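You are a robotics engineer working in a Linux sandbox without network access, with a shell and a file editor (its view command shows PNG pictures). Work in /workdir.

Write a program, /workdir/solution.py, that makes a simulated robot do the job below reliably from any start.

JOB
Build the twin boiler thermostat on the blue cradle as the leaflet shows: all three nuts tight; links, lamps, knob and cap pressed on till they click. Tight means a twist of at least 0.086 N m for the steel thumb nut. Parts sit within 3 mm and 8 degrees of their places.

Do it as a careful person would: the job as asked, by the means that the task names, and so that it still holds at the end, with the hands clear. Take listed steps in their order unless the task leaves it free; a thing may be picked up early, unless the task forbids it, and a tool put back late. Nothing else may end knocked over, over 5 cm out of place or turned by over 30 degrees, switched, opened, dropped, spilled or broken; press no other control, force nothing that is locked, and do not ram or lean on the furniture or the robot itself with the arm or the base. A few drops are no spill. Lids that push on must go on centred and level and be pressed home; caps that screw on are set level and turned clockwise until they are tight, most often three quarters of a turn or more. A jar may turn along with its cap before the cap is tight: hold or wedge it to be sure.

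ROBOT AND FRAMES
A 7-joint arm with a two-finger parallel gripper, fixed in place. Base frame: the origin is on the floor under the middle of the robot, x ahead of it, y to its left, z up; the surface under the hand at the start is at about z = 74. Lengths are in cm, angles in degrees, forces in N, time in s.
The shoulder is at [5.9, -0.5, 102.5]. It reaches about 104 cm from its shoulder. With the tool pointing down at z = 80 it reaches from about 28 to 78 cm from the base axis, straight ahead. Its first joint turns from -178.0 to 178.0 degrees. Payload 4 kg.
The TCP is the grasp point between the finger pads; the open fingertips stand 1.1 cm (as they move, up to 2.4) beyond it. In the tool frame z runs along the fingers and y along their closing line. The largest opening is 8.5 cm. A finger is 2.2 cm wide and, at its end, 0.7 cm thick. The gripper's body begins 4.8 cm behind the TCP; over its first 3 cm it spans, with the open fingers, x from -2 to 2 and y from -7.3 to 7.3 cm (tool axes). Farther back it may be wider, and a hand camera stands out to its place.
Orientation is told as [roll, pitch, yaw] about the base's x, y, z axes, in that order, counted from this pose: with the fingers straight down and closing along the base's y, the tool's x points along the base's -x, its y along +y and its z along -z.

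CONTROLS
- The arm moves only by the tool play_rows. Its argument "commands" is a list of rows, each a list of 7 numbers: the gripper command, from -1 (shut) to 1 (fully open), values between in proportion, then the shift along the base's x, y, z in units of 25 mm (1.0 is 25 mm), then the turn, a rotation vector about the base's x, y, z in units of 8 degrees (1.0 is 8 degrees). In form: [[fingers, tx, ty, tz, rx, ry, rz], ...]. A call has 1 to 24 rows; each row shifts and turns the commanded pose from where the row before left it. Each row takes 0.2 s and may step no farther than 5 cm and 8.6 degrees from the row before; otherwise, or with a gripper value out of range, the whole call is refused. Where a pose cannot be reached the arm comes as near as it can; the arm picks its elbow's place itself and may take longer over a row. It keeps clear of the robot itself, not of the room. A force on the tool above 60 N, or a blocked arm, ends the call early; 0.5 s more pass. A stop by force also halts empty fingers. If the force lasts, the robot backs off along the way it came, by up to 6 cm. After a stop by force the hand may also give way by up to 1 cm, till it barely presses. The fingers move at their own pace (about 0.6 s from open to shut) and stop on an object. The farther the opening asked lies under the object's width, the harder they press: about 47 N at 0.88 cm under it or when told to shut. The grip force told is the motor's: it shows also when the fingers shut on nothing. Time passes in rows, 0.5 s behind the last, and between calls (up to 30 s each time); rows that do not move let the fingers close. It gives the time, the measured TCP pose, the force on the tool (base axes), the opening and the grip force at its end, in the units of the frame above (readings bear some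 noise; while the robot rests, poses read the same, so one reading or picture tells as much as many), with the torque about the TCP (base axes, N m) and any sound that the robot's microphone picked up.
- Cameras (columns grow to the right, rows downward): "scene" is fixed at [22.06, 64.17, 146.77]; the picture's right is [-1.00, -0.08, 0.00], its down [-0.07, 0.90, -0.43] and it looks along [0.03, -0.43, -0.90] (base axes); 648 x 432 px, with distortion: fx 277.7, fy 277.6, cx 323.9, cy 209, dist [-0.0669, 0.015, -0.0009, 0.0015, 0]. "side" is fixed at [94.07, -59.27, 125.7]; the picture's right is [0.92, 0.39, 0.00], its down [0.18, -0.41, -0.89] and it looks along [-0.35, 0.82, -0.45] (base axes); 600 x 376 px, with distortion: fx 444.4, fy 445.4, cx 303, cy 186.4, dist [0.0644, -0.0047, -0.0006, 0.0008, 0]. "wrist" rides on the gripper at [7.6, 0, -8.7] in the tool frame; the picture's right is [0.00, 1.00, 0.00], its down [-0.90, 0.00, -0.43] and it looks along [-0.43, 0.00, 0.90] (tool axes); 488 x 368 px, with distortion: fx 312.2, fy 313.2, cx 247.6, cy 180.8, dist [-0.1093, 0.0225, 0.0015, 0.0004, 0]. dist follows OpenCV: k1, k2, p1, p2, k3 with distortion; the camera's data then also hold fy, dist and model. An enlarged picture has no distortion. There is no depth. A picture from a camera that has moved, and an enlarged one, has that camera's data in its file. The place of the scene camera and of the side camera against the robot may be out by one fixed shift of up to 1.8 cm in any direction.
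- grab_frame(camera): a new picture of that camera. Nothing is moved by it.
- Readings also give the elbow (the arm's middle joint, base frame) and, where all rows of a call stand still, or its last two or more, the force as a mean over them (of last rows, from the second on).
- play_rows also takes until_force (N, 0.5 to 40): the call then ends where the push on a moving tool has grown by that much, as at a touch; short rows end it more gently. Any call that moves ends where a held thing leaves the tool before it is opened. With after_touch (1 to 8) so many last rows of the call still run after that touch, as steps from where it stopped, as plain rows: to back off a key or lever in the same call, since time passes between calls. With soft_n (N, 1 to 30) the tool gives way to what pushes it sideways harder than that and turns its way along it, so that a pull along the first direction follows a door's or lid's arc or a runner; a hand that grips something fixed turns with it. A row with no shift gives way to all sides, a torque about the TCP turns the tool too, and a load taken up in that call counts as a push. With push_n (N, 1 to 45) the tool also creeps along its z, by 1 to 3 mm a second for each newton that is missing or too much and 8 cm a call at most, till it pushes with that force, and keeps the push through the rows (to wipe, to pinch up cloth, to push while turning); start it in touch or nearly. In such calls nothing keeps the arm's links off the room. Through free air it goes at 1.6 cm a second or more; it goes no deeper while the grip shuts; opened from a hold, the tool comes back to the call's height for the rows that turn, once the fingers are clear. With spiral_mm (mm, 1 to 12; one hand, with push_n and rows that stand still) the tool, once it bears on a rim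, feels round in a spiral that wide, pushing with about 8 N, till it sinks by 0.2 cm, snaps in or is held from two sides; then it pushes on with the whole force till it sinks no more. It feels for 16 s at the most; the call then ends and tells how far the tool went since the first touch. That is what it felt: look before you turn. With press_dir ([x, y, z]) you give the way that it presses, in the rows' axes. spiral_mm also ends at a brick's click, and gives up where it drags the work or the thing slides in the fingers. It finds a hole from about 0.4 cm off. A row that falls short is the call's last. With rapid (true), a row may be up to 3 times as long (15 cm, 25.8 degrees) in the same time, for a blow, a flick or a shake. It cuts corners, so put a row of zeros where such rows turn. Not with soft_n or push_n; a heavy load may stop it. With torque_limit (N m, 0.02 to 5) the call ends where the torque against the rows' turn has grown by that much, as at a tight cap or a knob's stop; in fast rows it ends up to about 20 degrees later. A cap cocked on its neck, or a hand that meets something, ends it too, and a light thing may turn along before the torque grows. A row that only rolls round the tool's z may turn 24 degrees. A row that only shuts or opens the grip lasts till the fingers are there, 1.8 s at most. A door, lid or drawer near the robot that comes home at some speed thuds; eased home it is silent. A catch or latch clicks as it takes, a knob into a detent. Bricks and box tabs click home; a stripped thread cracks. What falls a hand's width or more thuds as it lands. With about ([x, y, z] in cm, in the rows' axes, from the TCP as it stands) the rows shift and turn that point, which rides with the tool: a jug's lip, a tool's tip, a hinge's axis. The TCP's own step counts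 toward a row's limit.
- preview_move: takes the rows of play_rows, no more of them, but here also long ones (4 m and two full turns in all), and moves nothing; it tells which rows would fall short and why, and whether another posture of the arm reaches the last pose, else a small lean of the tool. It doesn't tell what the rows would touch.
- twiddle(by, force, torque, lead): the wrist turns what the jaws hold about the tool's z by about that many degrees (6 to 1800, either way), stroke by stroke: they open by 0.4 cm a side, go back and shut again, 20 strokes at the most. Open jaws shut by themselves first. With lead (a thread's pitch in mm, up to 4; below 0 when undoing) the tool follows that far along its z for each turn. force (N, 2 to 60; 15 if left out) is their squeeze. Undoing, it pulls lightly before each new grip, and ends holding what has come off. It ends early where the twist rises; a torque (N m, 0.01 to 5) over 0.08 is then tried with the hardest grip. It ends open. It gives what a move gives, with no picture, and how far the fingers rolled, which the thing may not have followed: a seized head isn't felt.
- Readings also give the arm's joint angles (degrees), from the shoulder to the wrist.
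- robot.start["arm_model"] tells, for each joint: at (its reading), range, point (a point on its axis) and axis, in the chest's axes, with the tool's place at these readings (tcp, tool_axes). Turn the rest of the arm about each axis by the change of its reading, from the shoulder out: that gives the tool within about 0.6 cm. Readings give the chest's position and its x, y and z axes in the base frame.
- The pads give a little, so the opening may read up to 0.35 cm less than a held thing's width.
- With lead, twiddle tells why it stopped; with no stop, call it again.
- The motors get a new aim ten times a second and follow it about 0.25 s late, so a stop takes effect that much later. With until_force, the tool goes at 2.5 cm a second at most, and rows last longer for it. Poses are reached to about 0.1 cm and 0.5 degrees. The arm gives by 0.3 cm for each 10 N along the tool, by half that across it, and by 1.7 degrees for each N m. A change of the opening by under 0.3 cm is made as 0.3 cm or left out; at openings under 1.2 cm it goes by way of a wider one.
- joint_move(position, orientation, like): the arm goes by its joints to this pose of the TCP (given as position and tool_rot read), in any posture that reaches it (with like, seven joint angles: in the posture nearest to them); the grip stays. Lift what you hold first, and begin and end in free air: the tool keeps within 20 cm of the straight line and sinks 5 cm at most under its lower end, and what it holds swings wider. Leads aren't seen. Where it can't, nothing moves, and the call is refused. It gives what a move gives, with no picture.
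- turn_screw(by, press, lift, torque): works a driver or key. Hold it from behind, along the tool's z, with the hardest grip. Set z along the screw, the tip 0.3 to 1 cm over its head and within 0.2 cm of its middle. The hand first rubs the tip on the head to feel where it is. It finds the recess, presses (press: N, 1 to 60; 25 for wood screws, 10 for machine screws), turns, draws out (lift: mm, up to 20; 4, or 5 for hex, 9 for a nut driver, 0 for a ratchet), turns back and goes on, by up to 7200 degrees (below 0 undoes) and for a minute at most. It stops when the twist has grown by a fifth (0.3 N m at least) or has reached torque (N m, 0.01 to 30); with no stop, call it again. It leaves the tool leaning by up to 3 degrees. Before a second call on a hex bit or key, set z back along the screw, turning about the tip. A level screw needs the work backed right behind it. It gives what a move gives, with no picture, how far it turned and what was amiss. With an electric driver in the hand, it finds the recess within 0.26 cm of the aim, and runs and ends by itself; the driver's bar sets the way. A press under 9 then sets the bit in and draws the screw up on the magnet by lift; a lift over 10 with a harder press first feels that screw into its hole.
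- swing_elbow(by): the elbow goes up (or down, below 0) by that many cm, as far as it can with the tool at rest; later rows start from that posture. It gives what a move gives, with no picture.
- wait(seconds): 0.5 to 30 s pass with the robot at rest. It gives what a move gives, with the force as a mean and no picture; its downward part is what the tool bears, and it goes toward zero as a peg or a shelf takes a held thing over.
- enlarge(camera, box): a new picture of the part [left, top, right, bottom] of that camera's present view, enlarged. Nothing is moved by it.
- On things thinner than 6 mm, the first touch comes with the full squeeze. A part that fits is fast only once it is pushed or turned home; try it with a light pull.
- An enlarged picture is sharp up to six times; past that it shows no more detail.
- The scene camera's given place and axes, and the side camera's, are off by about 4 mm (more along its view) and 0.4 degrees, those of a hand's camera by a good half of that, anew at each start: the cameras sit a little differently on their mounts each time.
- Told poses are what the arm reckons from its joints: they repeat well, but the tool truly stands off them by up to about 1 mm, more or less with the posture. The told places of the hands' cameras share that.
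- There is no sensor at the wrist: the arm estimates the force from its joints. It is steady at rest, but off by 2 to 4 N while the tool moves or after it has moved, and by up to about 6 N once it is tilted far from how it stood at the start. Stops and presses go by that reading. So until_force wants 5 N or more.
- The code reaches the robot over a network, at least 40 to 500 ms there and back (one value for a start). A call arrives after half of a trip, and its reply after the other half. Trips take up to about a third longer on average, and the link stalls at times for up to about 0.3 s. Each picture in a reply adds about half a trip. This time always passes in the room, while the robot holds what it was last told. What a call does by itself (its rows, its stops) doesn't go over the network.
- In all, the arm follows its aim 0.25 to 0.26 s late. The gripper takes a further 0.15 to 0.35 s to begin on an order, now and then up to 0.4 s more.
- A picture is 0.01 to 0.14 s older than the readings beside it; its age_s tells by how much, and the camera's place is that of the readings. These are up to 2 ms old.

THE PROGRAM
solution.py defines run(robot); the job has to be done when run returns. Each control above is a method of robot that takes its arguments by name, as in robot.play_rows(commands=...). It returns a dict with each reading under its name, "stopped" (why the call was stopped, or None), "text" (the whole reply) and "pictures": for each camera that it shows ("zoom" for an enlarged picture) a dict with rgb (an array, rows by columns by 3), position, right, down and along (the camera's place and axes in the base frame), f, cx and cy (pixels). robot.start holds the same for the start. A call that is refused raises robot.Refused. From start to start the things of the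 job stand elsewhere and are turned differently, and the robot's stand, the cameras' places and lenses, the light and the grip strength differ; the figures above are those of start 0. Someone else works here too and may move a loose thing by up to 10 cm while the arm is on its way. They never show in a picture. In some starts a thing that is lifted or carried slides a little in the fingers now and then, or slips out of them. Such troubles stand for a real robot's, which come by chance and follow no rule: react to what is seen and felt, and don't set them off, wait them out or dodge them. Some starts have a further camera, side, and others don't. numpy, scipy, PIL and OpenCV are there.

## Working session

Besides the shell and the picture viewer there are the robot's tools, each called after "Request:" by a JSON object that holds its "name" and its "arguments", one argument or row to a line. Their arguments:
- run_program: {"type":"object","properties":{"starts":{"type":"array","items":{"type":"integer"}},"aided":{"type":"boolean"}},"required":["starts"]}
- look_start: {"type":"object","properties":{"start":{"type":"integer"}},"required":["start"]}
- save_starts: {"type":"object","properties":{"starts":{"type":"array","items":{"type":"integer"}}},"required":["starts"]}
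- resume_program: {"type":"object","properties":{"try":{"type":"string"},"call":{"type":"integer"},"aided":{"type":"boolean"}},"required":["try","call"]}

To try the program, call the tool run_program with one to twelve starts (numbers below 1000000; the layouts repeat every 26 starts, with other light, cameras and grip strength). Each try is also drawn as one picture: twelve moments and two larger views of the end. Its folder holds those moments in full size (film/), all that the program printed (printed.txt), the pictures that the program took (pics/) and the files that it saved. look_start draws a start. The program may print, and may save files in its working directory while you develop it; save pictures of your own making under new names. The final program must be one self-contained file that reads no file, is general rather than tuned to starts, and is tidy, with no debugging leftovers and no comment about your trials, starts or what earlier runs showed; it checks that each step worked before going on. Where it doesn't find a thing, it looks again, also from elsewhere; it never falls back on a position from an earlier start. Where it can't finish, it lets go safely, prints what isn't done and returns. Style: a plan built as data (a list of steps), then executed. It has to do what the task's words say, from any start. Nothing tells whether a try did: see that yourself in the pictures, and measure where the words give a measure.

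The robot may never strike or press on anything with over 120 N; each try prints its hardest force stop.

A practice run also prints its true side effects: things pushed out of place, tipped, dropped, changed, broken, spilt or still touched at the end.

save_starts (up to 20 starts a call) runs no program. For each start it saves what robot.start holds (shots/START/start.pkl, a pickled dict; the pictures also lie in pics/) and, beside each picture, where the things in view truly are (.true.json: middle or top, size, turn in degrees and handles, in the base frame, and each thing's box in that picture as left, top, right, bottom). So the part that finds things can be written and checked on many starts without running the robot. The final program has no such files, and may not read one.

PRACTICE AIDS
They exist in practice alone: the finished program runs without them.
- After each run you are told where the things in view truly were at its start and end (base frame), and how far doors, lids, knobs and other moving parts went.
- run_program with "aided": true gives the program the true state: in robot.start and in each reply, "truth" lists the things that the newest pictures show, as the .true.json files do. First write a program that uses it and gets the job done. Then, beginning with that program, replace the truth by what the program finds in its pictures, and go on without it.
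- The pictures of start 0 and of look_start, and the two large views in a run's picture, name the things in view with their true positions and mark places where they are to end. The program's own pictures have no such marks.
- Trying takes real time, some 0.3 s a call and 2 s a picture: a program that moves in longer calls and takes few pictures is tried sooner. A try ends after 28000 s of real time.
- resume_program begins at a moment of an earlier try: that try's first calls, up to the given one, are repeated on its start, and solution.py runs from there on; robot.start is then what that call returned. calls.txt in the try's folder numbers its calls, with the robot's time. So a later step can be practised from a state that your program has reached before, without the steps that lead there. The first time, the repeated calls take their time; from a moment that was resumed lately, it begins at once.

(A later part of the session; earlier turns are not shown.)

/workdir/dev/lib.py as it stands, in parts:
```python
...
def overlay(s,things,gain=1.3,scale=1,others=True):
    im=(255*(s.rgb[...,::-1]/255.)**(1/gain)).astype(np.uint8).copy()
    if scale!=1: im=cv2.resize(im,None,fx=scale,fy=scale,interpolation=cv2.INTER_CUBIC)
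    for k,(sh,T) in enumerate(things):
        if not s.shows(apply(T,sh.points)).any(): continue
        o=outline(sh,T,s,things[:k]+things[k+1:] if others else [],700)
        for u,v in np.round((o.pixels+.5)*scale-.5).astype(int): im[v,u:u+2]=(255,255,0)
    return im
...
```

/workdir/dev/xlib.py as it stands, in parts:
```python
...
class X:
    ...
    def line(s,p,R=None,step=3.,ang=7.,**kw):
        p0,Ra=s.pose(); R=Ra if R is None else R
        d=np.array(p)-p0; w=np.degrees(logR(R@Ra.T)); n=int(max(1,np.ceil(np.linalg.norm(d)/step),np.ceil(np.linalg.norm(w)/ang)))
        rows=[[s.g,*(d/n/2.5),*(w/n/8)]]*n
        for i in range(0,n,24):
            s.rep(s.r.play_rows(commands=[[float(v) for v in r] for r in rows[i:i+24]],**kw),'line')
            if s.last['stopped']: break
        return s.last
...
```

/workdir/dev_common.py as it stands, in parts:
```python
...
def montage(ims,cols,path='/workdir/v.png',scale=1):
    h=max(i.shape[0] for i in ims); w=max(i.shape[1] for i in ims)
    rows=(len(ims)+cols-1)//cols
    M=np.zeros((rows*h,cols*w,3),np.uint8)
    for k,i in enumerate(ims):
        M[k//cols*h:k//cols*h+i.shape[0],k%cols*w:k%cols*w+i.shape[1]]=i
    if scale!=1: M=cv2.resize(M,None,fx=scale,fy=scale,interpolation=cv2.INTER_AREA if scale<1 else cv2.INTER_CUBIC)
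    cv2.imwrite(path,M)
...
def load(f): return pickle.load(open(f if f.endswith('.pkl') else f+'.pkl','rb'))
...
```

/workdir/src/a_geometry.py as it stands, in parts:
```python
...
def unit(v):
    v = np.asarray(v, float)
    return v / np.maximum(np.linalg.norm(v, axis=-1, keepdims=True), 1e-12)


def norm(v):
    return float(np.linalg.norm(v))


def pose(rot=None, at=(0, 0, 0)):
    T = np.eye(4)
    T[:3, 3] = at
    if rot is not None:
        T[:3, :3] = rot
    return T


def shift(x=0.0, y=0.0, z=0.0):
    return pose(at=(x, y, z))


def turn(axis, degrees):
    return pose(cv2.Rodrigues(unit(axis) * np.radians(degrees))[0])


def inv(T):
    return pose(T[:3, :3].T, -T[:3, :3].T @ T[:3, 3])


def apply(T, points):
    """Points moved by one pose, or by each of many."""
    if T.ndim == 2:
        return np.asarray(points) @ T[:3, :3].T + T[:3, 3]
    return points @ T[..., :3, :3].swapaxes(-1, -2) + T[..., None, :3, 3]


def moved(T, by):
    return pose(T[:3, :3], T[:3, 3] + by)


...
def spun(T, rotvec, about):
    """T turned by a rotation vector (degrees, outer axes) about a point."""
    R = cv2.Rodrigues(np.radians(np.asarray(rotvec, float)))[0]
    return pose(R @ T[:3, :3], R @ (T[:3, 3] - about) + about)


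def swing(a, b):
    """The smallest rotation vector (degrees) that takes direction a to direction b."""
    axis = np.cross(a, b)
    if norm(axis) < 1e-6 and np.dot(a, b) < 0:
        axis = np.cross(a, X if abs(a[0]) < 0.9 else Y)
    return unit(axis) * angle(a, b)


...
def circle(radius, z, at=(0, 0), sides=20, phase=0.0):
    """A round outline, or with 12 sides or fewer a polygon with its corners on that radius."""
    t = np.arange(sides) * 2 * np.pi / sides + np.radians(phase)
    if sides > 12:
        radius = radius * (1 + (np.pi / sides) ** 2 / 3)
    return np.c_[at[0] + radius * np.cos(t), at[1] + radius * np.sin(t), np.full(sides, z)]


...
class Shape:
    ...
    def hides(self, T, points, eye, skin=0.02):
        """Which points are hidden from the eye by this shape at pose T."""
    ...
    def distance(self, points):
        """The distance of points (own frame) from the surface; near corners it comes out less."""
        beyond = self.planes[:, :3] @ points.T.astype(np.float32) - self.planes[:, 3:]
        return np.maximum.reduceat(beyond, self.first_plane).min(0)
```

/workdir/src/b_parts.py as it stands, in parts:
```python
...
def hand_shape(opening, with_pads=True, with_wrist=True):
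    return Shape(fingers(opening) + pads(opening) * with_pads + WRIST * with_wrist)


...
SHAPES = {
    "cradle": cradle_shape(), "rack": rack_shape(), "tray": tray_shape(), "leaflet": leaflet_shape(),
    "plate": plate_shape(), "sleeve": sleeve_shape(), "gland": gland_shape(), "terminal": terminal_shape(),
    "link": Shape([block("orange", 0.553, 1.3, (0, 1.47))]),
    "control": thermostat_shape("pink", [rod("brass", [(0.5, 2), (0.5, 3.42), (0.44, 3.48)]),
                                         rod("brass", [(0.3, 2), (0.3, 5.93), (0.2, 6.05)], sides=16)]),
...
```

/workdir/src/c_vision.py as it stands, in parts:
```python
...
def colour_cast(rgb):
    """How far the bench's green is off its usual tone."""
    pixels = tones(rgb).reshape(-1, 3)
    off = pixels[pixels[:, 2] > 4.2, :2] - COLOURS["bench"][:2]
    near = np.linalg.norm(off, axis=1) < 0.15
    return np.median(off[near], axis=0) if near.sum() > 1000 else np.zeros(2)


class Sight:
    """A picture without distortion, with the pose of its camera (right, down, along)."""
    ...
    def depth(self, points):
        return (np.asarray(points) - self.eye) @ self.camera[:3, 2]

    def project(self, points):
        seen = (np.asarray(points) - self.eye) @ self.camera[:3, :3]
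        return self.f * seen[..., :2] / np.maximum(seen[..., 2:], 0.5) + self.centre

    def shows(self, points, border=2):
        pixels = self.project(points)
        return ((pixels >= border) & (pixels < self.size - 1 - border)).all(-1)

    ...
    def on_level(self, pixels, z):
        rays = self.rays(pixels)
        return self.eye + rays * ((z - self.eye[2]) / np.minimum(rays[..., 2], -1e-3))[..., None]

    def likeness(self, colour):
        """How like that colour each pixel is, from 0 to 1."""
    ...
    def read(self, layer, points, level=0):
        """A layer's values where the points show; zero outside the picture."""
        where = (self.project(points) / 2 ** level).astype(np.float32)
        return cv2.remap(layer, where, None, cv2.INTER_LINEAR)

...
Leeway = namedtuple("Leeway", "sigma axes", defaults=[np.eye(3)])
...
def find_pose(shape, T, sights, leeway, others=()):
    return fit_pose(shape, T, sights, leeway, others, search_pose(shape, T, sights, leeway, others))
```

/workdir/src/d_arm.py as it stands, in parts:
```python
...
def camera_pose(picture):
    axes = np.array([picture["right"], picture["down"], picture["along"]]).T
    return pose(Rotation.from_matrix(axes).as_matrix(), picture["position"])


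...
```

```bash
cd /workdir; cat src/c_vision.py src/d_arm.py dev/lib.py dev/x4.py dev_common.py
```

```text
# ---------------------------------------------------------------------------------------------
# Pictures, and fitting shapes to their edges
# ---------------------------------------------------------------------------------------------
# A colour is the logarithm of red and of blue over green, and its range of log brightness.
COLOURS = {
    "bench": (-0.17, -0.26, 3.9, 5.0), "blue": (-0.4, 0.42, 3.6, 4.9), "red": (0.93, -0.24, 3.7, 4.8),
    "wood": (0.33, -0.55, 4.1, 5.1), "white": (0.03, -0.04, 4.7, 5.6), "steel": (0.02, -0.03, 4.3, 5.6),
    "dark": (0.0, 0.0, 3.5, 4.6), "black": (0.08, -0.03, 2.5, 3.9), "brass": (0.17, -0.8, 3.9, 5.3),
    "copper": (0.5, -0.55, 3.9, 5.1), "pink": (0.48, 0.1, 4.3, 5.2), "cream": (0.1, -0.22, 4.6, 5.4),
    "brown": (0.42, -0.25, 3.8, 4.7), "orange": (0.65, -0.75, 4.1, 4.9), "green": (-0.75, -0.5, 4.0, 5.1),
}


def tones(rgb):
    red, green, blue = np.moveaxis(np.log(rgb + np.float32(8)), -1, 0)
    return np.stack([red - green, blue - green, (red + green + blue) / 3], -1)


def colour_cast(rgb):
    """How far the bench's green is off its usual tone."""
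    pixels = tones(rgb).reshape(-1, 3)
    off = pixels[pixels[:, 2] > 4.2, :2] - COLOURS["bench"][:2]
    near = np.linalg.norm(off, axis=1) < 0.15
    return np.median(off[near], axis=0) if near.sum() > 1000 else np.zeros(2)


class Sight:
    """A picture without distortion, with the pose of its camera (right, down, along)."""

    def __init__(self, picture, camera, cover=(), cast=(0, 0)):
        self.rgb = picture["rgb"]
        self.tones = tones(cv2.GaussianBlur(self.rgb.astype(np.float32), (0, 0), 0.7)) - np.float32([*cast, 0])
        self.f, self.centre = picture["f"], np.array([picture["cx"], picture["cy"]])
        self.size = np.array(self.rgb.shape[1::-1])
        self.camera, self.cover = camera, list(cover)
        self.layers = {}

    @property
    def eye(self):
        return self.camera[:3, 3]

    def depth(self, points):
        return (np.asarray(points) - self.eye) @ self.camera[:3, 2]

    def project(self, points):
        seen = (np.asarray(points) - self.eye) @ self.camera[:3, :3]
        return self.f * seen[..., :2] / np.maximum(seen[..., 2:], 0.5) + self.centre

    def shows(self, points, border=2):
        pixels = self.project(points)
        return ((pixels >= border) & (pixels < self.size - 1 - border)).all(-1)

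    def rays(self, pixels):
        flat = (np.asarray(pixels, float) - self.centre) / self.f
        return np.concatenate([flat, np.ones_like(flat[..., :1])], -1) @ self.camera[:3, :3].T

    def on_level(self, pixels, z):
        rays = self.rays(pixels)
        return self.eye + rays * ((z - self.eye[2]) / np.minimum(rays[..., 2], -1e-3))[..., None]

    def likeness(self, colour):
        """How like that colour each pixel is, from 0 to 1."""
        if colour not in self.layers:
            a, b, darkest, brightest = COLOURS[colour]
            depth = np.hypot(a, b)
            hue = np.float32([a, b]) / depth if depth else np.float32([1, 0])
            misfit = (((self.tones[..., :2] @ hue - depth) / (0.06 + 0.25 * depth)) ** 2
                      + (self.tones[..., :2] @ [-hue[1], hue[0]] / (0.06 + 0.09 * depth)) ** 2
                      + ((self.tones[..., 2] - self.tones[..., 2].clip(darkest, brightest)) / 0.15) ** 2)
            self.layers[colour] = (1 / (1 + (misfit / 3) ** 3)).astype(np.float32)
        return self.layers[colour]

    def read(self, layer, points, level=0):
        """A layer's values where the points show; zero outside the picture."""
        where = (self.project(points) / 2 ** level).astype(np.float32)
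        return cv2.remap(layer, where, None, cv2.INTER_LINEAR)

    def gradients(self, level):
        """Colour gradients as (cos, sin) of the doubled angle times the squared strength."""
        if level not in self.layers:
            image = self.rgb.astype(np.float32)
            for _ in range(level):
                image = cv2.pyrDown(image)
            image = cv2.GaussianBlur(image, (0, 0), 0.6 if level else 1.0)
            scale = 1 / np.sqrt(cv2.GaussianBlur(image, (0, 0), 4) + 15)
            gx, gy = (cv2.Scharr(image, -1, *d) * scale / 32 for d in ((1, 0), (0, 1)))
            self.layers[level] = np.dstack([(gx * gx - gy * gy).sum(2), 2 * (gx * gy).sum(2)])
        return self.layers[level]

    def edge_strength(self, pixels, normals, level):
        """The strength (0 to 1) of an edge across each normal, at rows of pixels, one for each normal."""
        found = cv2.remap(self.gradients(level), (pixels / 2 ** level).astype(np.float32), None, cv2.INTER_LINEAR)
        nx, ny = normals.T.astype(np.float32)
        across = found[..., 0] * (nx * nx - ny * ny) + found[..., 1] * (2 * nx * ny)
        strength = np.sqrt(np.maximum(2 * across - np.hypot(found[..., 0], found[..., 1]), 0))
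        return strength / (strength + 0.35)

    def nearest_edges(self, pixels, normals, width, level):
        """The offset (pixels) along each normal of the likeliest edge, and its strength."""
        steps = np.arange(-int(2 * width) - 1, int(2 * width) + 2)
        line = self.edge_strength(pixels + 2 ** level * steps[:, None, None] * normals, normals, level).T
        left, mid, right, steps = line[:, :-2], line[:, 1:-1], line[:, 2:], steps[1:-1]
        worth = np.where((mid >= left) & (mid > right), mid * np.exp(-0.5 * (steps / width) ** 2), 0)
        rows, best = np.arange(len(mid)), worth.argmax(1)
        left, mid, right = left[rows, best], mid[rows, best], right[rows, best]
        fine = np.clip(0.5 * (left - right) / np.minimum(left - 2 * mid + right, -1e-6), -0.5, 0.5)
        return (steps[best] + fine) * 2 ** level, np.where(worth[rows, best] > 0, mid, 0)


def unhidden(points, sight, others):
    seen = sight.shows(points)
    for shape, T in list(others) + sight.cover:
        if seen.any():
            seen[seen] = ~shape.hides(T, points[seen], sight.eye)
    return seen


Outline = namedtuple("Outline", "points pixels normals slopes weight")


def outline(shape, T, sight, others=(), count=500):
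    """Points on the visible edges; slopes tell how a point's shift moves it along its normal."""
    a, b, n1, n2 = shape.edges.transpose(1, 0, 2)
    to_eye = apply(inv(T), sight.eye) - a
    front1, front2 = (n1 * to_eye).sum(1) > 0, (n2 * to_eye).sum(1) > 0
    weight = np.where(front1 != front2, shape.rim_weight, shape.face_weight * front1)
    edge = np.flatnonzero(weight)
    a, b = apply(T, a[edge]), apply(T, b[edge])
    span = sight.project(b) - sight.project(a)
    length = np.minimum(np.linalg.norm(span, axis=1), 3000)
    ends = np.cumsum(length)
    marks = np.arange(1.0, ends[-1], np.clip(ends[-1] / (2 * count), 2.5, 12))
    k = np.searchsorted(ends, marks)
    share = 1 - (ends[k] - marks) / length[k]
    points = a[k] + share[:, None] * (b - a)[k]
    seen = unhidden(points, sight, [(shape, T)] + list(others))
    k, points = k[seen], points[seen]
    pixels, normals = sight.project(points), unit(span[k]) @ [[0, 1], [-1, 0]]
    slopes = np.c_[sight.f * normals, -(normals * (pixels - sight.centre)).sum(1)]
    slopes = slopes @ sight.camera[:3, :3].T / sight.depth(points)[:, None]
    return Outline(points, pixels, normals, slopes, weight[edge[k]])


def surface(shape, T, sight, others=()):
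    """Points (own frame) spread over what shows of a shape, and their colours; also the share that shows."""
    points, normals, colours = shape.skin
    facing = (unit(apply(inv(T), sight.eye) - points) * normals).sum(1) > np.arange(len(points)) % 10 / 10 + 0.05
    points, colours = points[facing], colours[facing]
    seen = unhidden(apply(T, points), sight, [(shape, T)] + list(others))
    return points[seen], colours[seen], seen.mean()


def colour_match(sight, points, colours):
    """The sum of the likenesses, for each row of points."""
    return sum(sight.read(sight.likeness(c), points[:, colours == c]).sum(1) for c in set(colours))


# How far a pose may be off: shifts (cm) along the axes, then turns (degrees) about them.
Leeway = namedtuple("Leeway", "sigma axes", defaults=[np.eye(3)])
Fit = namedtuple("Fit", "pose quality shown information")


def search_pose(shape, T, sights, leeway, others=(), rounds=5):
    """Finds the pose roughly, by drawing poses and narrowing in on those that match best."""
    dice, sigma, pivot = np.random.default_rng(1), np.array(leeway.sigma, float), apply(T, shape.middle)
    mean, spread = np.zeros(6), np.eye(6)
    for _ in range(rounds):
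        now = stepped(T, mean * sigma, leeway.axes, pivot)[0]
        views = [(s, outline(shape, now, s, others, 150), *surface(shape, now, s, others)[:2]) for s in sights]
        views = [view for view in views if len(view[1].points) > 5 and len(view[2]) > 5]
        if not views:
            break
        for _ in range(2):
            draws = dice.multivariate_normal(mean, spread, 200)
            poses = stepped(T, draws * sigma, leeway.axes, pivot)
            edges, colour = 0, 0
            for sight, rim, points, colours in views:
                pixels = sight.project(apply(poses @ inv(now), rim.points))
                blur = min(np.median(pixels.std(0)) / 2, np.ptp(rim.pixels, axis=0).min() / 12)
                level = int(np.log2(np.clip(blur, 1, 8)))
                edges += sight.edge_strength(pixels, rim.normals, level) @ rim.weight
                colour += colour_match(sight, apply(poses, points), colours)
            worth = (edges / sum(v[1].weight.sum() for v in views) + colour / sum(len(v[2]) for v in views)
                     - 0.004 * (draws ** 2).sum(1))
            best = draws[np.argsort(-worth)[:20]]
            spread = 0.7 * (best - mean).T @ (best - mean) / len(best) + 0.15 * spread
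            mean = best.mean(0)
    return stepped(T, mean * sigma, leeway.axes, pivot)[0]


def fit_pose(shape, T, sights, leeway, others=(), start=None):
    """Settles the pose on the nearest edges, within the leeway about T; it may start from elsewhere."""
    pivot, prior = apply(T, shape.middle), np.diag(1 / np.array(leeway.sigma, float) ** 2)
    now, information = T if start is None else start, np.zeros((6, 6))
    for width in (4, 3, 2, 2, 1.5):
        rows = []
        middle = apply(now, shape.middle)
        for sight in sights:
            rim = outline(shape, now, sight, others)
            if len(rim.points) > 5:
                scale = sight.f / sight.depth(middle)
                level = int(width * scale > 150)
                offsets, strength = sight.nearest_edges(rim.pixels, rim.normals, width, level)
                blur = np.hypot(0.3 * width * 2 ** level, 0.008 * scale)
                slopes = np.c_[rim.slopes @ leeway.axes,
                               np.radians(np.cross(rim.points - middle, rim.slopes)) @ leeway.axes]
                rows.append(np.c_[slopes / blur, offsets / blur, strength, rim.weight])
        if not rows:
            return Fit(T, 0.0, 0.0, information)
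        slopes, (offsets, strength, weight) = np.vstack(rows)[:, :6], np.vstack(rows)[:, 6:].T
        gone = np.r_[(middle - pivot) @ leeway.axes, turn_between(T, now) @ leeway.axes]
        trust = strength ** 2 * weight * min(1, 60 / weight.sum())
        step = np.zeros(6)
        for _ in range(5):
            weighted = slopes.T * trust / (1 + ((offsets - slopes @ step) / 1.5) ** 2) ** 2
            information = weighted @ slopes
            step = np.linalg.solve(information + prior, weighted @ offsets - prior @ gone)
        now = stepped(now, step, leeway.axes, middle)[0]
    support = weight @ (np.minimum(strength / 0.5, 1) / (1 + ((offsets - slopes @ step) / 2) ** 4)) / weight.sum()
    faces = [(s, *surface(shape, now, s, others)) for s in sights]
    colour = sum(np.sum(colour_match(s, apply(now, p)[None], c)) for s, p, c, _ in faces)
    colour /= max(sum(len(face[1]) for face in faces), 1)
    return Fit(now, float(np.sqrt(support * colour)), max(face[3] for face in faces), information)


def find_pose(shape, T, sights, leeway, others=()):
    return fit_pose(shape, T, sights, leeway, others, search_pose(shape, T, sights, leeway, others))
# ---------------------------------------------------------------------------------------------
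# The arm
# ---------------------------------------------------------------------------------------------
UPPER_ARM, FOREARM, HAND = 42.08, 31.44, 30.95
SHOULDER = np.array([6.0, 0.0, 102.5])
DOWN = turn(Y, 180)
OPEN = 8.5


class Trouble(Exception):
    """Something did not go as it should; the step may be tried again."""


def camera_pose(picture):
    axes = np.array([picture["right"], picture["down"], picture["along"]]).T
    return pose(Rotation.from_matrix(axes).as_matrix(), picture["position"])


def tool_pose(reply):
    return pose(Rotation.from_euler("xyz", reply["tool_rot"], degrees=True).as_matrix(), reply["position"]) @ DOWN


def posture(T):
    """The arm's posture, with the elbow straight above, for one tool pose or for many.

    It gives the wrist's distance from the shoulder, the forearm's heading and pitch, and the
    three angles of the wrist.
    """
    x, y, z = np.moveaxis(T[..., :3, 3] - HAND * T[..., :3, 2] - SHOULDER, -1, 0)
    pan, span = np.arctan2(y, x), np.sqrt(x * x + y * y + z * z)
    bend = np.arccos(np.clip((span ** 2 + FOREARM ** 2 - UPPER_ARM ** 2) / (2 * span * FOREARM), -1, 1))
    pitch = np.arctan2(np.hypot(x, y), z) + bend
    outward = np.cos(pan)[..., None] * T[..., 0, :3] + np.sin(pan)[..., None] * T[..., 1, :3]
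    side = np.cos(pan)[..., None] * T[..., 1, :3] - np.sin(pan)[..., None] * T[..., 0, :3]
    under = np.cos(pitch)[..., None] * outward - np.sin(pitch)[..., None] * T[..., 2, :3]
    along = np.sin(pitch)[..., None] * outward + np.cos(pitch)[..., None] * T[..., 2, :3]
    angles = [pan, pitch, np.arctan2(side[..., 2], under[..., 2]), np.arccos(np.clip(along[..., 2], -1, 1)),
              np.arctan2(-along[..., 1], along[..., 0])]
    return span, np.degrees(np.stack(angles, -1))


def orientation(angles):
    pan, pitch, roll, bend, spin = angles
    return (turn(Z, pan) @ turn(Y, pitch) @ turn(Z, roll) @ turn(Y, bend) @ turn(Z, spin + 180))[:3, :3]


def strain(T):
    """Zero for easy postures, rising toward the arm's limits, and infinite beyond them."""
    span, angles = posture(T)
    roll, bend, spin = np.moveaxis(np.abs(angles[..., 2:]), -1, 0)
    nearness = np.stack([(span - 69) / 4.1, (36 - span) / 6, (roll - 60) / 60, (30 - bend) / 20,
                         (bend - 100) / 12, (spin - 135) / 30]).clip(0)
    return np.where(nearness.max(0) > 1, np.inf, (nearness ** 2).sum(0))


class Arm:
    """Moves the tool along poses, and keeps the last readings."""

    def __init__(self, robot):
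        self.robot, self.reply = robot, robot.start
        self.aim, self.opening, self.heard = self.tool, OPEN, ""

    @property
    def tool(self):
        return tool_pose(self.reply)

    @property
    def width(self):
        return self.reply["width"]

    def call(self, control, **arguments):
        self.reply = getattr(self.robot, control)(**arguments)
        return self.reply

    def play(self, rows, **options):
        """Plays rows of (shift, rotation vector), and tells why they were stopped, if they were."""
        fingers = float(np.clip(2 * self.opening / OPEN - 1, -1, 1))
        commands = [[fingers, *(np.asarray(row) / [2.5, 2.5, 2.5, 8, 8, 8]).tolist()] for row in rows]
        for first in range(0, len(commands), 24):
            if self.call("play_rows", commands=commands[first:first + 24], **options)["stopped"]:
                break
        return self.reply["stopped"]

    def follow(self, poses, stride=3.5, **options):
        rows = []
        for T in poses:
            leg = np.r_[T[:3, 3] - self.aim[:3, 3], turn_between(self.aim, T)]
            count = int(max(norm(leg[:3]) / stride, norm(leg[3:]) / 8)) + 1
            rows += [leg / count] * count
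            self.aim = T
        stopped = self.play(rows, **options)
        if stopped or norm(self.tool[:3, 3] - self.aim[:3, 3]) > 0.5 or norm(turn_between(self.tool, self.aim)) > 2:
            self.aim = self.tool
        return stopped

    def grip(self, opening):
        self.opening = max(opening, 0)
        self.play([np.zeros(6)] * 2)
import sys,glob,pickle,json,time,os
sys.path.insert(0,'/workdir')
from dev_common import load,montage
for _f in sorted(glob.glob('/workdir/src/*.py')): exec(compile(open(_f).read(),_f,'exec'))
np.set_printoptions(precision=2,suppress=True,linewidth=170)
def place(x,y,z,yaw): return shift(x,y,z)@turn(Z,yaw)
def overlay(s,things,gain=1.3,scale=1,others=True):
    im=(255*(s.rgb[...,::-1]/255.)**(1/gain)).astype(np.uint8).copy()
    if scale!=1: im=cv2.resize(im,None,fx=scale,fy=scale,interpolation=cv2.INTER_CUBIC)
    for k,(sh,T) in enumerate(things):
        if not s.shows(apply(T,sh.points)).any(): continue
        o=outline(sh,T,s,things[:k]+things[k+1:] if others else [],700)
        for u,v in np.round((o.pixels+.5)*scale-.5).astype(int): im[v,u:u+2]=(255,255,0)
    return im
def truth(n):
    th={}
    for f in glob.glob(f'/workdir/shots/{n%26}/pics/*.true.json'):
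        for t in json.load(open(f))['things']: th[t['name'],tuple(t['centre'])]=t
    return list(th.values())
NAMES={'back plate':'plate','brass immersion sleeve':'sleeve','control thermostat':'control','safety limiter':'limiter','clamp bar':'bar','terminal block':'terminal','cable gland':'gland','housing hood':'hood','link plug':'link','steel thumb nut':'nut','setting knob':'knob'}
import pickle,time
def between(A,B):
    a,b=posture(A)[1],posture(B)[1]
    ca,cb=[np.array([np.hypot(*(T[:3,3]-SHOULDER)[:2]),np.radians(heading(T[:3,3]-SHOULDER)),T[2,3]]) for T in(A,B)]
    n=int(max(norm(A[:3,3]-B[:3,3])/3.5,np.abs(a-b).max()/7.5))+1; out=[]
    for s in np.linspace(0,1,n+1)[1:]:
        r,az,z=ca+(cb-ca)*s
        out.append(pose(orientation(a+(b-a)*s),[6+r*np.cos(az),r*np.sin(az),z]))
    return out
def run(robot):
    t0=time.time(); arm=Arm(robot); mount=inv(arm.tool)@camera_pose(robot.start['pictures']['wrist']); D=[]; log=open('log.txt','w')
    def shot(box,tag):
        r=robot.enlarge(camera='wrist',box=box); p=dict(r['pictures']['zoom']); p.update(tool=arm.tool,width=arm.width,tag=tag,q=arm.reply['joint angles'],text=r['text'],keys=list(r)); D.append(p)
    for k,(r,az,lean) in enumerate([(55,8,-10),(55,42,-10),(55,76,-10),(72,80,5),(72,55,5),(72,28,5),(72,2,5)]):
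        R=turn(Z,az+180)@turn(Y,25.45+lean)@DOWN
        T=pose(R[:3,:3],np.array([6+r*np.cos(np.radians(az)),r*np.sin(np.radians(az)),118])-R[:3,:3]@mount[:3,3])
        st=arm.follow(between(arm.aim,T))
        if abs(arm.reply['joint angles'][2])>12: arm.call('swing_elbow',by=20); print(arm.reply['text'][:300].replace('\n',' '),file=log)
        print(k,st,np.round(arm.tool[:3,3]-T[:3,3],2),np.round(turn_between(T,arm.tool),2),arm.reply['joint angles'],np.round(posture(T)[1]),strain(T),arm.reply['t'],file=log)
        shot([0,0,488,368],'wide')
        shot([0,10,280,221],'tile'); shot([208,10,488,221],'tile')
        if k==6:
            arm.grip(3); shot([140,195,356,358],'pads')
    pickle.dump(D,open('survey.pkl','wb')); print(round(time.time()-t0),time.strftime('%X'))
import numpy as np, cv2
def proj(p, X):
    X=np.asarray(X,float)-np.array(p['position'])
    R=np.array([p['right'],p['down'],p['along']])
    c=X@R.T
    x=c[...,0]/c[...,2]; y=c[...,1]/c[...,2]
    if 'dist' in p:
        k1,k2,p1,p2,k3=p['dist']; r2=x*x+y*y; s=1+k1*r2+k2*r2*r2
        x,y=x*s+2*p1*x*y+p2*(r2+2*x*x), y*s+p1*(r2+2*y*y)+2*p2*x*y
    return np.stack([p['f']*x+p['cx'],p.get('fy',p['f'])*y+p['cy']],-1)
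def montage(ims,cols,path='/workdir/v.png',scale=1):
    h=max(i.shape[0] for i in ims); w=max(i.shape[1] for i in ims)
    rows=(len(ims)+cols-1)//cols
    M=np.zeros((rows*h,cols*w,3),np.uint8)
    for k,i in enumerate(ims):
        M[k//cols*h:k//cols*h+i.shape[0],k%cols*w:k%cols*w+i.shape[1]]=i
    if scale!=1: M=cv2.resize(M,None,fx=scale,fy=scale,interpolation=cv2.INTER_AREA if scale<1 else cv2.INTER_CUBIC)
    cv2.imwrite(path,M)
import pickle
from scipy.spatial.transform import Rotation as Rot
def load(f): return pickle.load(open(f if f.endswith('.pkl') else f+'.pkl','rb'))
def rectify(p,O,ea,eb,ra,rb,s=40,grid=1.,gain=1.,lab=1):
    a,b=np.meshgrid(np.arange(ra[0],ra[1],1/s),np.arange(rb[1],rb[0],-1/s))
    X=np.array(O)+a[...,None]*np.array(ea)+b[...,None]*np.array(eb)
    uv=proj(p,X).astype(np.float32)
    im=cv2.remap(p['rgb'][...,::-1].copy(),uv[...,0],uv[...,1],cv2.INTER_CUBIC)
    im=(255*(im/255.)**(1/gain)).astype(np.uint8); o=im.copy()
    for k in np.arange(np.ceil(ra[0]/grid)*grid,ra[1],grid):
        x=int(round((k-ra[0])*s)); cv2.line(o,(x,0),(x,im.shape[0]),(255,255,0),1)
    for k in np.arange(np.ceil(rb[0]/grid)*grid,rb[1],grid):
        y=int(round((rb[1]-k)*s)); cv2.line(o,(0,y),(im.shape[1],y),(255,255,0),1)
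    im=cv2.addWeighted(im,.7,o,.3,0)
    for k in np.arange(np.ceil(ra[0]/lab)*lab,ra[1],lab): cv2.putText(im,'%g'%k,(int((k-ra[0])*s)+1,11),0,.38,(0,255,255),1)
    for k in np.arange(np.ceil(rb[0]/lab)*lab,rb[1],lab): cv2.putText(im,'%g'%k,(1,int((rb[1]-k)*s)-1),0,.38,(0,255,255),1)
    return im
def toolR(p): return Rot.from_euler('xyz',p['rot'],degrees=True).as_matrix()@np.diag([-1.,1,-1])
```

```bash
cd /workdir; cat > t.py <<'E'
from dev.lib import *
for n,f in [(17,'runs/011_start17')]:
    D=load(f+'/survey.pkl')
    ims=[p['rgb'][...,::-1] for p in D if p['tag']=='wide']
    ims+=[p['rgb'][...,::-1] for p in D if p['tag']=='pads']
    print([(p['tag'],p['rgb'].shape,round(p['f'])) for p in D[:3]])
    montage([cv2.resize(i,(488,372)) for i in ims],3)
E
python3 t.py
```

```text
[('wide', (372, 488, 3), 281), ('tile', (372, 488, 3), 494), ('tile', (372, 488, 3), 498)]
```

View /workdir/v.png

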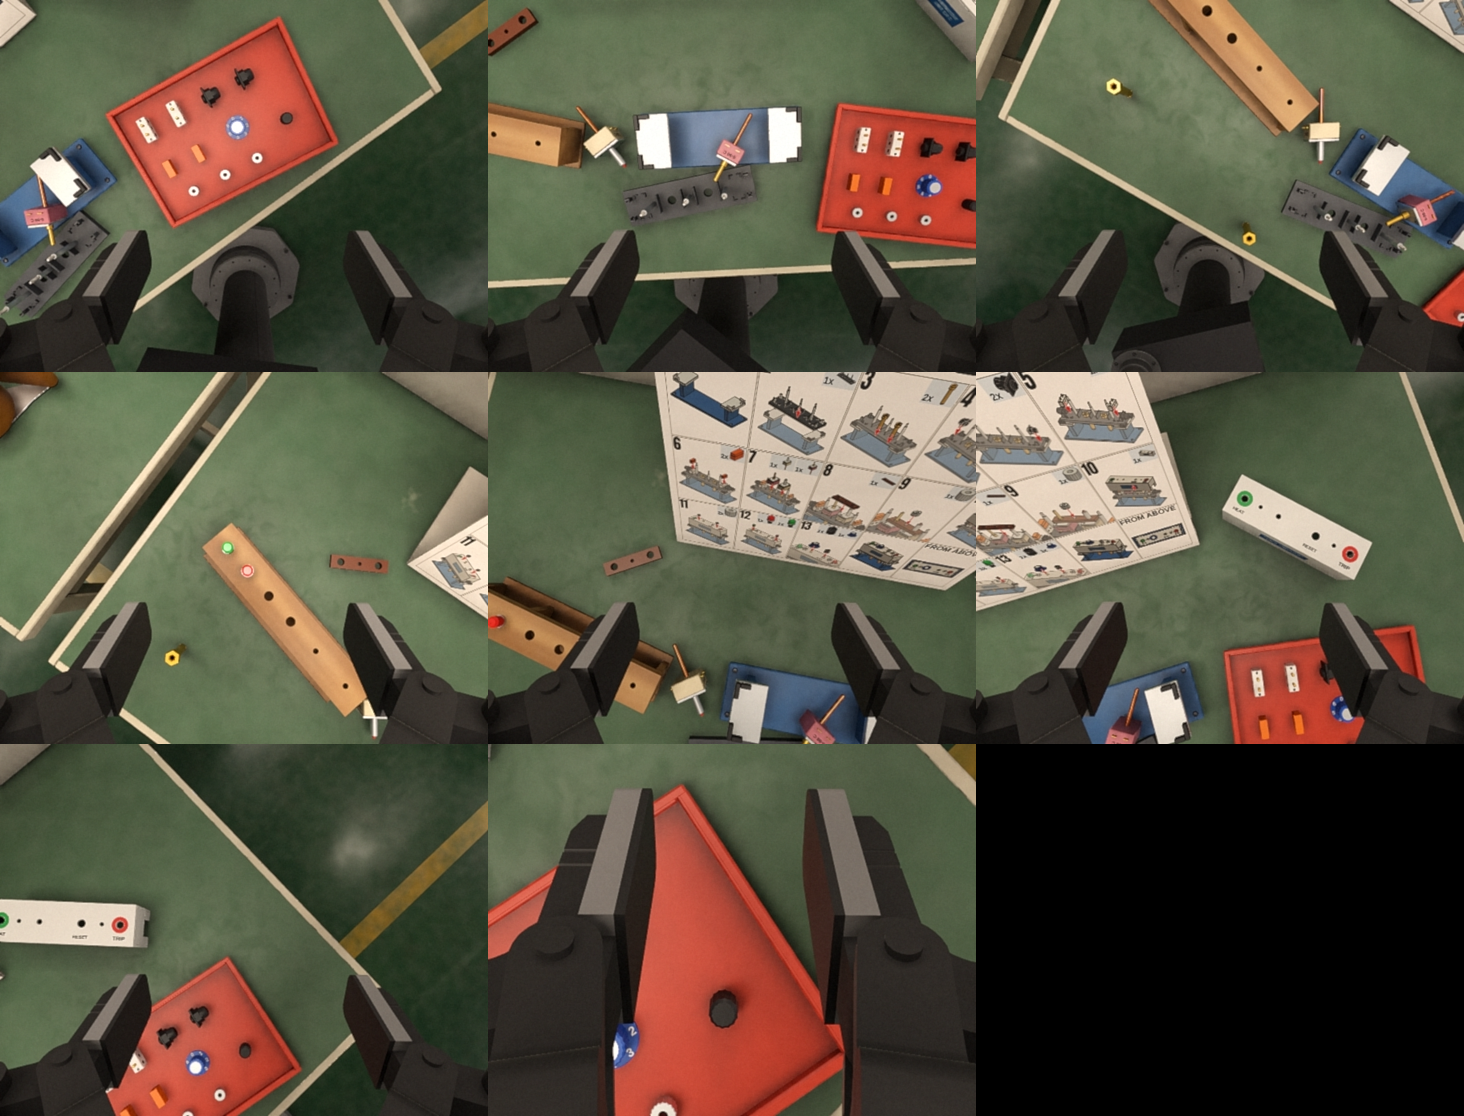

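View /workdir/start0/pics/000_scene.png

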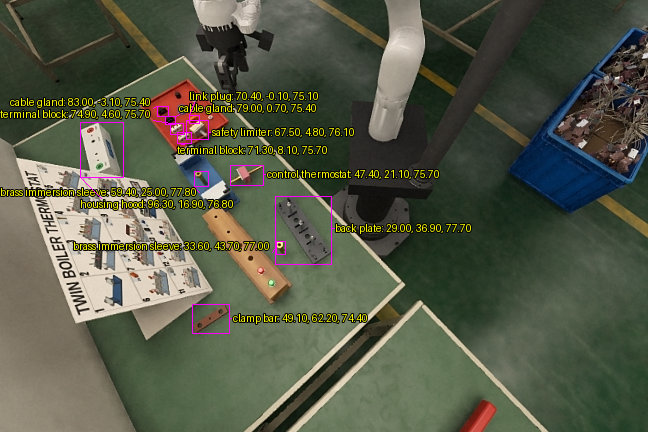

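```bash
cd /workdir; cat > src/b2_kinds.py <<'E'


# A pinch closes along an axis of the thing, at that width, on a face or a line. The face is the
# ranges of x, y and z that the pads may touch. Without an axis it closes from any side.
Pinch = namedtuple("Pinch", "axis width face")


def pinch(axis, width, xs=0.0, ys=0.0, zs=0.0):
    return Pinch(axis, width, np.array([r if np.ndim(r) else (-r, r) for r in (xs, ys, zs)], float))


def thermostat_pinches(stem):
    return [pinch(Y, 4.25, xs=1.5, zs=(0.2, 2.6)), pinch(X, 3.4, ys=1.9, zs=(0.2, 2.1)), stem]


# The fold is how often a thing looks the same in a turn about its z; a round thing has 0.
Kind = namedtuple("Kind", "count fold pinches deck", defaults=[(), None])
KINDS = {
    "cradle": Kind(1, 2, deck=6.02), "tray": Kind(1, 2), "rack": Kind(1, 1, deck=6.18), "leaflet": Kind(1, 1),
    "hood": Kind(1, 1, [pinch(Y, 5.8, xs=10, zs=(0, 5.6))], 5.6),
    "plate": Kind(1, 2, [pinch(Y, 5.78, xs=10, zs=(0, 0.97))], 0.97),
    "control": Kind(1, 2, thermostat_pinches(pinch(None, 0.6, zs=(3.5, 5.9)))),
    "limiter": Kind(1, 2, thermostat_pinches(pinch(None, 1.0, zs=(2.6, 5.4)))),
    "bar": Kind(1, 2, [pinch(Y, 2.0, xs=4.4, zs=(0, 0.79))]),
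    "sleeve": Kind(2, 6, [pinch(Y, 1.72, xs=0.5, zs=(5.2, 6.05)), pinch(None, 1.18, zs=(0.2, 5.2))]),
    "knob": Kind(1, 0, [pinch(None, 2.38, zs=(0.25, 1.77))]),
    "link": Kind(2, 2, [pinch(Y, 2.6, xs=0.55, zs=(0, 1.47)), pinch(X, 1.11, ys=1.3, zs=(0, 1.47))]),
    "terminal": Kind(2, 2, [pinch(Y, 3.61, xs=0.6, zs=(0.1, 1.7)), pinch(X, 1.42, ys=1.7, zs=(0.1, 1.7))]),
    "gland": Kind(2, 1, [pinch(Y, 2.98, xs=0.15, zs=(0, 2.0)), pinch(X, 2.7, (0.7, 0.7), 0.4, (0.6, 1.4))]),
    "green lamp": Kind(1, 0, [pinch(None, 1.47, zs=(0.25, 1.1))]),
    "red lamp": Kind(1, 0, [pinch(None, 1.47, zs=(0.25, 1.1))]),
    "cap": Kind(1, 0, [pinch(None, 1.77, zs=(0, 1.66))]),
    "nut": Kind(3, 0, [pinch(None, 1.58, zs=(0.04, 0.94))]),
}


class Thing:
    def __init__(self, name, at):
        self.name, self.kind, self.shape, self.pose = name, KINDS[name], SHAPES[name], at
        self.built_in = False

    @property
    def middle(self):
        return apply(self.pose, self.shape.middle)


def bodies(things, without=()):
    return [(thing.shape, thing.pose) for thing in things if thing not in without]


@functools.lru_cache(maxsize=None)
def mass_centre(name):
    solids = SHAPES[name].solids
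    return np.average([s.points.mean(0) for s in solids], 0, [ConvexHull(s.points).volume for s in solids])


Rest = namedtuple("Rest", "pose steadiness")


@functools.lru_cache(maxsize=None)
def rests(name):
    """The ways a thing lies on a level top, each with the angle by which it must lean to fall."""
    kind, hull, centre = KINDS[name], ConvexHull(SHAPES[name].points), mass_centre(name)
    found = []
    for plane in sorted(hull.equations, key=lambda plane: plane[2]):
        up = -plane[:3]
        twins = [apply(turn(Z, 360 * k / (kind.fold or 72)), up) for k in range(kind.fold or 72)]
        if any(np.max(np.dot(twins, rest.pose[2, :3])) > 0.985 for rest in found):
            continue
        T = shift(z=-plane[3]) @ spun(np.eye(4), swing(up, Z), np.zeros(3))
        points, (x, y, z) = apply(T, hull.points), apply(T, centre)
        foot = points[points[:, 2] < 0.03, :2].astype(np.float32)
        steadiness = np.degrees(np.arctan2(cv2.pointPolygonTest(cv2.convexHull(foot), (x, y), True), z))
        if steadiness > 5:
            found.append(Rest(T, steadiness))
    return found if kind.pinches else found[:1]
E
mv src/b_parts.py src/b1_parts.py
cat > t.py <<'E'
from dev.lib import *
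for n in KINDS:
    print(n,mass_centre(n),[(r.pose[2,:3].round(2).tolist(),round(r.steadiness)) for r in rests(n)])
E
python3 t.py
```

```text
cradle [-0.    0.    2.04] [([0.0, 0.0, 1.0], 62)]
tray [ 0.   -0.    0.37] [([0.0, 0.0, 1.0], 88)]
rack [0.   0.   3.52] [([0.0, 0.0, 1.0], 45)]
leaflet [0.   7.58 9.83] [([0.0, -0.01, 1.0], 36)]
hood [-0.  -0.   2.8] [([0.0, 0.0, 1.0], 46), ([-1.0, 0.0, 0.0], 15), ([0.0, 1.0, 0.0], 44), ([1.0, 0.0, 0.0], 15), ([0.0, -1.0, 0.0], 44), ([-0.0, -0.0, -1.0], 34)]
plate [-0.   -0.    0.74] [([0.0, 0.0, 1.0], 76), ([0.0, 0.92, -0.39], 18)]
control [-0.    0.    1.27] [([0.0, 1.0, 0.02], 28), ([-1.0, 0.0, 0.0], 26)]
limiter [-0.    0.    1.35] [([0.0, 1.0, 0.02], 29), ([-1.0, 0.0, 0.0], 24)]
bar [0.  0.  0.4] [([0.0, 0.0, 1.0], 68), ([0.0, 1.0, 0.0], 22), ([1.0, 0.0, 0.0], 5), ([0.0, 0.0, -1.0], 68)]
sleeve [-0.    0.    2.92] [([0.0, 0.0, 1.0], 10), ([-0.86, -0.5, 0.05], 22), ([0.0, 0.0, -1.0], 15)]
knob [-0.  0.  1.] [([0.0, 0.0, 1.0], 61), ([-0.92, 0.1, -0.37], 6), ([0.0, 0.01, -1.0], 46)]
link [0.   0.   0.73] [([0.0, 0.0, 1.0], 37), ([0.0, 1.0, 0.0], 23), ([1.0, 0.0, 0.0], 53), ([0.0, 0.0, -1.0], 37)]
terminal [0.   0.   0.95] [([0.0, 0.0, 1.0], 33), ([-1.0, 0.0, 0.0], 47), ([0.0, 1.0, 0.0], 19), ([0.0, -0.67, -0.75], 9)]
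gland [0.69 0.   1.  ] [([0.0, 0.0, 1.0], 15), ([-0.31, 0.95, -0.0], 18), ([0.86, 0.5, -0.0], 8), ([0.86, -0.5, -0.0], 8), ([-0.31, -0.95, -0.0], 18), ([1.0, 0.0, 0.0], 23), ([-1.0, 0.0, 0.0], 18), ([0.03, 0.0, -1.0], 16)]
green lamp [-0.   -0.    0.41] [([0.0, 0.0, 1.0], 14), ([0.89, -0.45, -0.09], 9), ([0.0, 0.0, -1.0], 29)]
red lamp [-0.   -0.    0.41] [([0.0, 0.0, 1.0], 14), ([0.89, -0.45, -0.09], 9), ([0.0, 0.0, -1.0], 29)]
cap [-0.    0.    1.18] [([0.0, 0.0, 1.0], 37), ([-0.99, 0.16, -0.0], 9), ([0.0, 0.0, -1.0], 44)]
nut [-0.    0.    0.49] [([0.0, 0.0, 1.0], 57), ([0.45, 0.89, -0.0], 9), ([0.0, 0.0, -1.0], 57)]
```

```bash
cd /workdir; mv src/c_vision.py src/c1_vision.py; cat > src/c2_finding.py <<'E'


# ---------------------------------------------------------------------------------------------
# Finding things in a set of pictures
# ---------------------------------------------------------------------------------------------
SURE = 0.62
RACK_HOLES = {"green lamp": [(-12, 6.18)], "red lamp": [(-8, 6.18)], "sleeve": [(-3.6, 0.98), (0.8, 0.98)],
              "control": [(5.8, 6.18), (11.6, 6.18)], "limiter": [(5.8, 6.18), (11.6, 6.18)]}


def silhouette(sight, solids, T):
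    mask = np.zeros(sight.size[::-1], np.uint8)
    for solid in solids:
        points = apply(T, solid.points)
        if sight.depth(points).min() > 0.5:
            cv2.fillConvexPoly(mask, cv2.convexHull(sight.project(points).round().astype(np.int32)), 1)
    return cv2.dilate(mask, np.ones((5, 5), np.uint8)) > 0


def strike_off(sight, thing):
    """Marks the pixels that a thing accounts for."""
    for colour in {solid.colour for solid in thing.shape.solids}:
        mask = silhouette(sight, [s for s in thing.shape.solids if s.colour == colour], thing.pose)
        sight.unexplained[mask & ((sight.likeness(colour) > 0.3) | (thing.name not in ("tray", "cradle", "rack")))] = 0


@functools.lru_cache(maxsize=None)
def plan_view(name, k):
    """A resting thing from above, about the middle of its main colour: pose, points, colours and a ring round it."""
    shape, T = SHAPES[name], rests(name)[k].pose
    points, normals, colours = shape.skin
    eye = np.array([3.0, 8.0, 45.0])
    points = apply(T, points)
    seen = (unit(eye - points) * (normals @ T[:3, :3].T)).sum(1) > np.arange(len(points)) % 10 / 10
    seen = np.flatnonzero(seen & ~shape.hides(T, points, eye))[:50]
    points, colours = points[seen], colours[seen]
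    main = max(sorted(set(colours)), key=list(colours).count)
    anchor = points[colours == main].mean(0) * [1, 1, 0]
    outward = circle(1, 0, sides=16)
    corners = apply(T, shape.points)
    farthest = np.argmax(outward @ corners.T + 1e-3 * corners[:, 2], axis=1)
    ring = corners[farthest] + outward * (0.4 + 0.03 * shape.radius)
    return moved(T, -anchor), points - anchor, colours, main, ring - anchor


def spaced(points, gap, most):
    """The indices of the first points that lie a gap apart."""
    kept, free = [], np.ones(len(points), bool)
    while free.any() and len(kept) < most:
        kept.append(int(free.argmax()))
        free &= np.linalg.norm(points - points[kept[-1]], axis=1) > gap
    return kept


def hunches(name, sights, things, most):
    """Rough poses at which the pictures show a thing's colours, the likeliest first."""
    shape, fold = SHAPES[name], KINDS[name].fold
    decks = [(TABLE + 0.3, None)] + [(t.pose[2, 3] + t.kind.deck, t) for t in things if t.kind.deck and KINDS[name].pinches]
    poses, scores = [], []
    for k in range(len(rests(name))):
        rest, points, colours, main, ring = plan_view(name, k)
        height, step = points[colours == main, 2].mean(), max(0.3, shape.radius / 8)
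        seeds = []
        for (level, deck), sight in itertools.product(decks, sights):
            spots = sight.on_level(np.argwhere(sight.likeness(main) * sight.unexplained > 0.6)[:, ::-1], level + height)
            spots = spots[np.unique((spots[:, :2] / step).round() @ [1, 1e4], return_index=True)[1]] - height * Z
            seeds.append(spots if deck is None else spots[deck.shape.distance(apply(inv(deck.pose), spots)) < 0.3])
        seeds = np.concatenate(seeds)[:30000]
        if not len(seeds):
            continue
        seeds = seeds[np.argsort(-sum(s.evidence(main, seeds[None] + height * Z)[0] for s in sights))]
        seeds = seeds[spaced(seeds, step, 250)]
        period = 360 if abs(rest[2, 2]) < 0.99 else 360 / fold if fold else 1
        for yaw in np.arange(0, period, 10 if shape.radius > 8 else 20):
            spin = turn(Z, yaw)
            inside, outside = seeds[:, None] + apply(spin, points), seeds[:, None] + apply(spin, ring)
            score = sum(sum(s.evidence(c, inside[:, colours == c]).sum(1) for c in set(colours)) / len(points)
                        - s.evidence(main, outside).clip(0).mean(1) for s in sights if s.shows(seeds).any())
            for i in np.argsort(-score)[:40]:
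                poses.append(moved(spin @ rest, seeds[i]))
                scores.append(score[i])
    poses = np.array([poses[i] for i in np.argsort(scores)[::-1] if scores[i] > 0.1]).reshape(-1, 4, 4)
    marks = np.c_[apply(poses, shape.middle[None])[:, 0] / shape.radius, poses[:, :3, 2]]
    poses = list(poses[spaced(marks, 0.7, most)])
    return poses + [rack.pose @ shift(x, 0, z) @ turn(Z, yaw) for rack in things if rack.name == "rack"
                    for x, z in RACK_HOLES.get(name, ()) for yaw in (range(0, 360 // fold, 45) if fold else [0])]


def find(name, sights, things, wanted):
    """The best matches for a kind of thing among what the known things leave unexplained."""
    shape, kind = SHAPES[name], KINDS[name]
    reach, lean = 0.3 + shape.radius / 10, 6 if name in ("control", "limiter") else 1.5 if kind.pinches else 0.1
    matches = []
    for T in hunches(name, sights, things, 3 + 3 * wanted):
        views = [s for s in sights if s.shows(apply(T, shape.points)).mean() > 0.15]
        leeway = Leeway([reach, reach, 0.4, lean, lean, 12 if kind.fold or T[2, 2] < 0.9 else 0.01])
        matches.append(find_pose(shape, T, views, leeway, bodies(things)))
    return sorted(matches, key=lambda fit: -fit.quality)
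E
python3 - <<'E'
import re
p='/workdir/src/c1_vision.py'; s=open(p).read()
s=s.replace("""        self.layers = {}

""","""        self.layers = {}
        self.unexplained = np.ones(self.rgb.shape[:2], np.float32)
        for shape, T in self.cover:
            self.unexplained[silhouette(self, shape.solids, T)] = 0

""",1)
s=s.replace("""    def gradients(self, level):""","""    def evidence(self, colour, points):
        \"\"\"For rows of points, what speaks for (above 0) or against something new of that colour there.\"\"\"
        return self.read(self.unexplained, points) * (self.read(self.likeness(colour), points) - 0.35)

    def gradients(self, level):""",1)
open(p,'w').write(s)
E
cat >> dev/lib.py <<'E'
SURVEYS={0:'009_start0',3:'010_start3',**{n:f'011_start{n}' for n in (5,8,9,12,14,17,22,23)}}
def survey(n,tags=('wide',)):
    D=[p for p in load(f'/workdir/runs/{SURVEYS[n]}/survey.pkl') if p['tag'] in tags]
    cast=colour_cast(np.concatenate([p['rgb'] for p in D]))
    return [Sight(p,camera_pose(p),[(hand_shape(8.5,True,False),p['tool'])],cast) for p in D]
E
cat > t.py <<'E'
from dev.lib import *
n=int(sys.argv[1]); S=survey(n); things=[]
for name,kind in KINDS.items():
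    t=time.time(); M=find(name,S,things,kind.count); got=[]
    for f in M:
        th=Thing(name,f.pose)
        if len(got)<kind.count and all(norm(th.middle-g.middle)>1.2 for g in got): got.append(th)
    things+=got
    for g in got:
        for s in S: strike_off(s,g)
    print(name,round(time.time()-t,1),[round(f.quality,2) for f in M],[(g.middle.round(1).tolist(),g.pose[2,2].round(2)) for g in got])
pickle.dump([(t.name,t.pose) for t in things],open(f'/tmp/things{n}.pkl','wb'))
montage([overlay(s,bodies(things)) for s in S[:6]],3)
E
python3 t.py 17
```

```text
cradle 0.2 [] []
tray 0.9 [0.71, 0.7, 0.46, 0.28] [([60.7, 11.5, 74.9], np.float64(1.0))]
rack 0.7 [0.53, 0.51, 0.42] [([19.0, 71.6, 77.4], np.float64(1.0))]
leaflet 0.5 [0.75, 0.4, 0.38] [([77.9, 60.4, 89.0], np.float64(1.0))]
hood 2.6 [0.83, 0.72, 0.69, 0.67, 0.42, 0.32] [([81.2, 28.4, 76.5], np.float64(-1.0))]
plate 1.5 [0.66, 0.45, 0.45, 0.43, 0.42, 0.33] [([35.0, 35.7, 77.7], np.float64(1.0))]
control 1.2 [0.52, 0.23, 0.21, 0.2, 0.17, 0.16, 0.13, 0.13, 0.11, 0.1, 0.08, 0.07] [([45.1, 35.9, 77.2], np.float64(0.04))]
limiter 1.7 [0.54, 0.38, 0.38, 0.37, 0.34, 0.3, 0.28, 0.23, 0.23, 0.16, 0.14, 0.13, 0.11, 0.11] [([33.3, 51.1, 75.7], np.float64(-0.04))]
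bar 1.4 [0.72, 0.7, 0.58, 0.58, 0.43, 0.39] [([35.9, 70.8, 74.3], np.float64(1.0))]
sleeve 0.9 [0.8, 0.73, 0.55, 0.55, 0.54, 0.5, 0.5, 0.48, 0.38, 0.15, 0.11, 0.0, 0.0] [([19.1, 38.5, 77.2], np.float64(1.0)), ([6.9, 62.8, 77.2], np.float64(1.0))]
knob 1.6 [0.35, 0.35, 0.32, 0.31, 0.3, 0.29] [([47.0, 38.9, 75.0], np.float64(-1.0))]
link 1.4 [0.66, 0.61, 0.59, 0.57, 0.56, 0.55, 0.43, 0.37, 0.36] [([-9.7, 109.1, 74.9], np.float64(-0.0)), ([56.8, 14.7, 75.1], np.float64(1.0))]
terminal 2.4 [0.53, 0.53, 0.52, 0.51, 0.49, 0.48, 0.47, 0.42, 0.38] [([59.1, 22.6, 75.8], np.float64(1.0)), ([51.5, 63.8, 76.1], np.float64(-0.75))]
gland 1.8 [0.51, 0.51, 0.49, 0.49, 0.47, 0.47, 0.46, 0.44, 0.43] [([15.0, 21.3, 75.6], np.float64(0.0))]
green lamp 0.6 [0.33, 0.03] [([59.9, 61.2, 75.0], np.float64(-0.09))]
red lamp 0.7 [0.49, 0.41, 0.41, 0.32, 0.0, 0.0] [([57.1, 63.6, 75.6], np.float64(1.0))]
cap 1.0 [0.48, 0.48, 0.45, 0.39, 0.39, 0.37] [([42.3, 5.5, 75.2], np.float64(0.0))]
nut 2.8 [0.54, 0.53, 0.53, 0.51, 0.5, 0.48, 0.48, 0.47, 0.47, 0.35, 0.33, 0.31] [([49.3, 63.8, 74.9], np.float64(-0.0)), ([61.2, 17.8, 76.0], np.float64(0.01)), ([52.0, 61.2, 75.3], np.float64(-0.01))]
```

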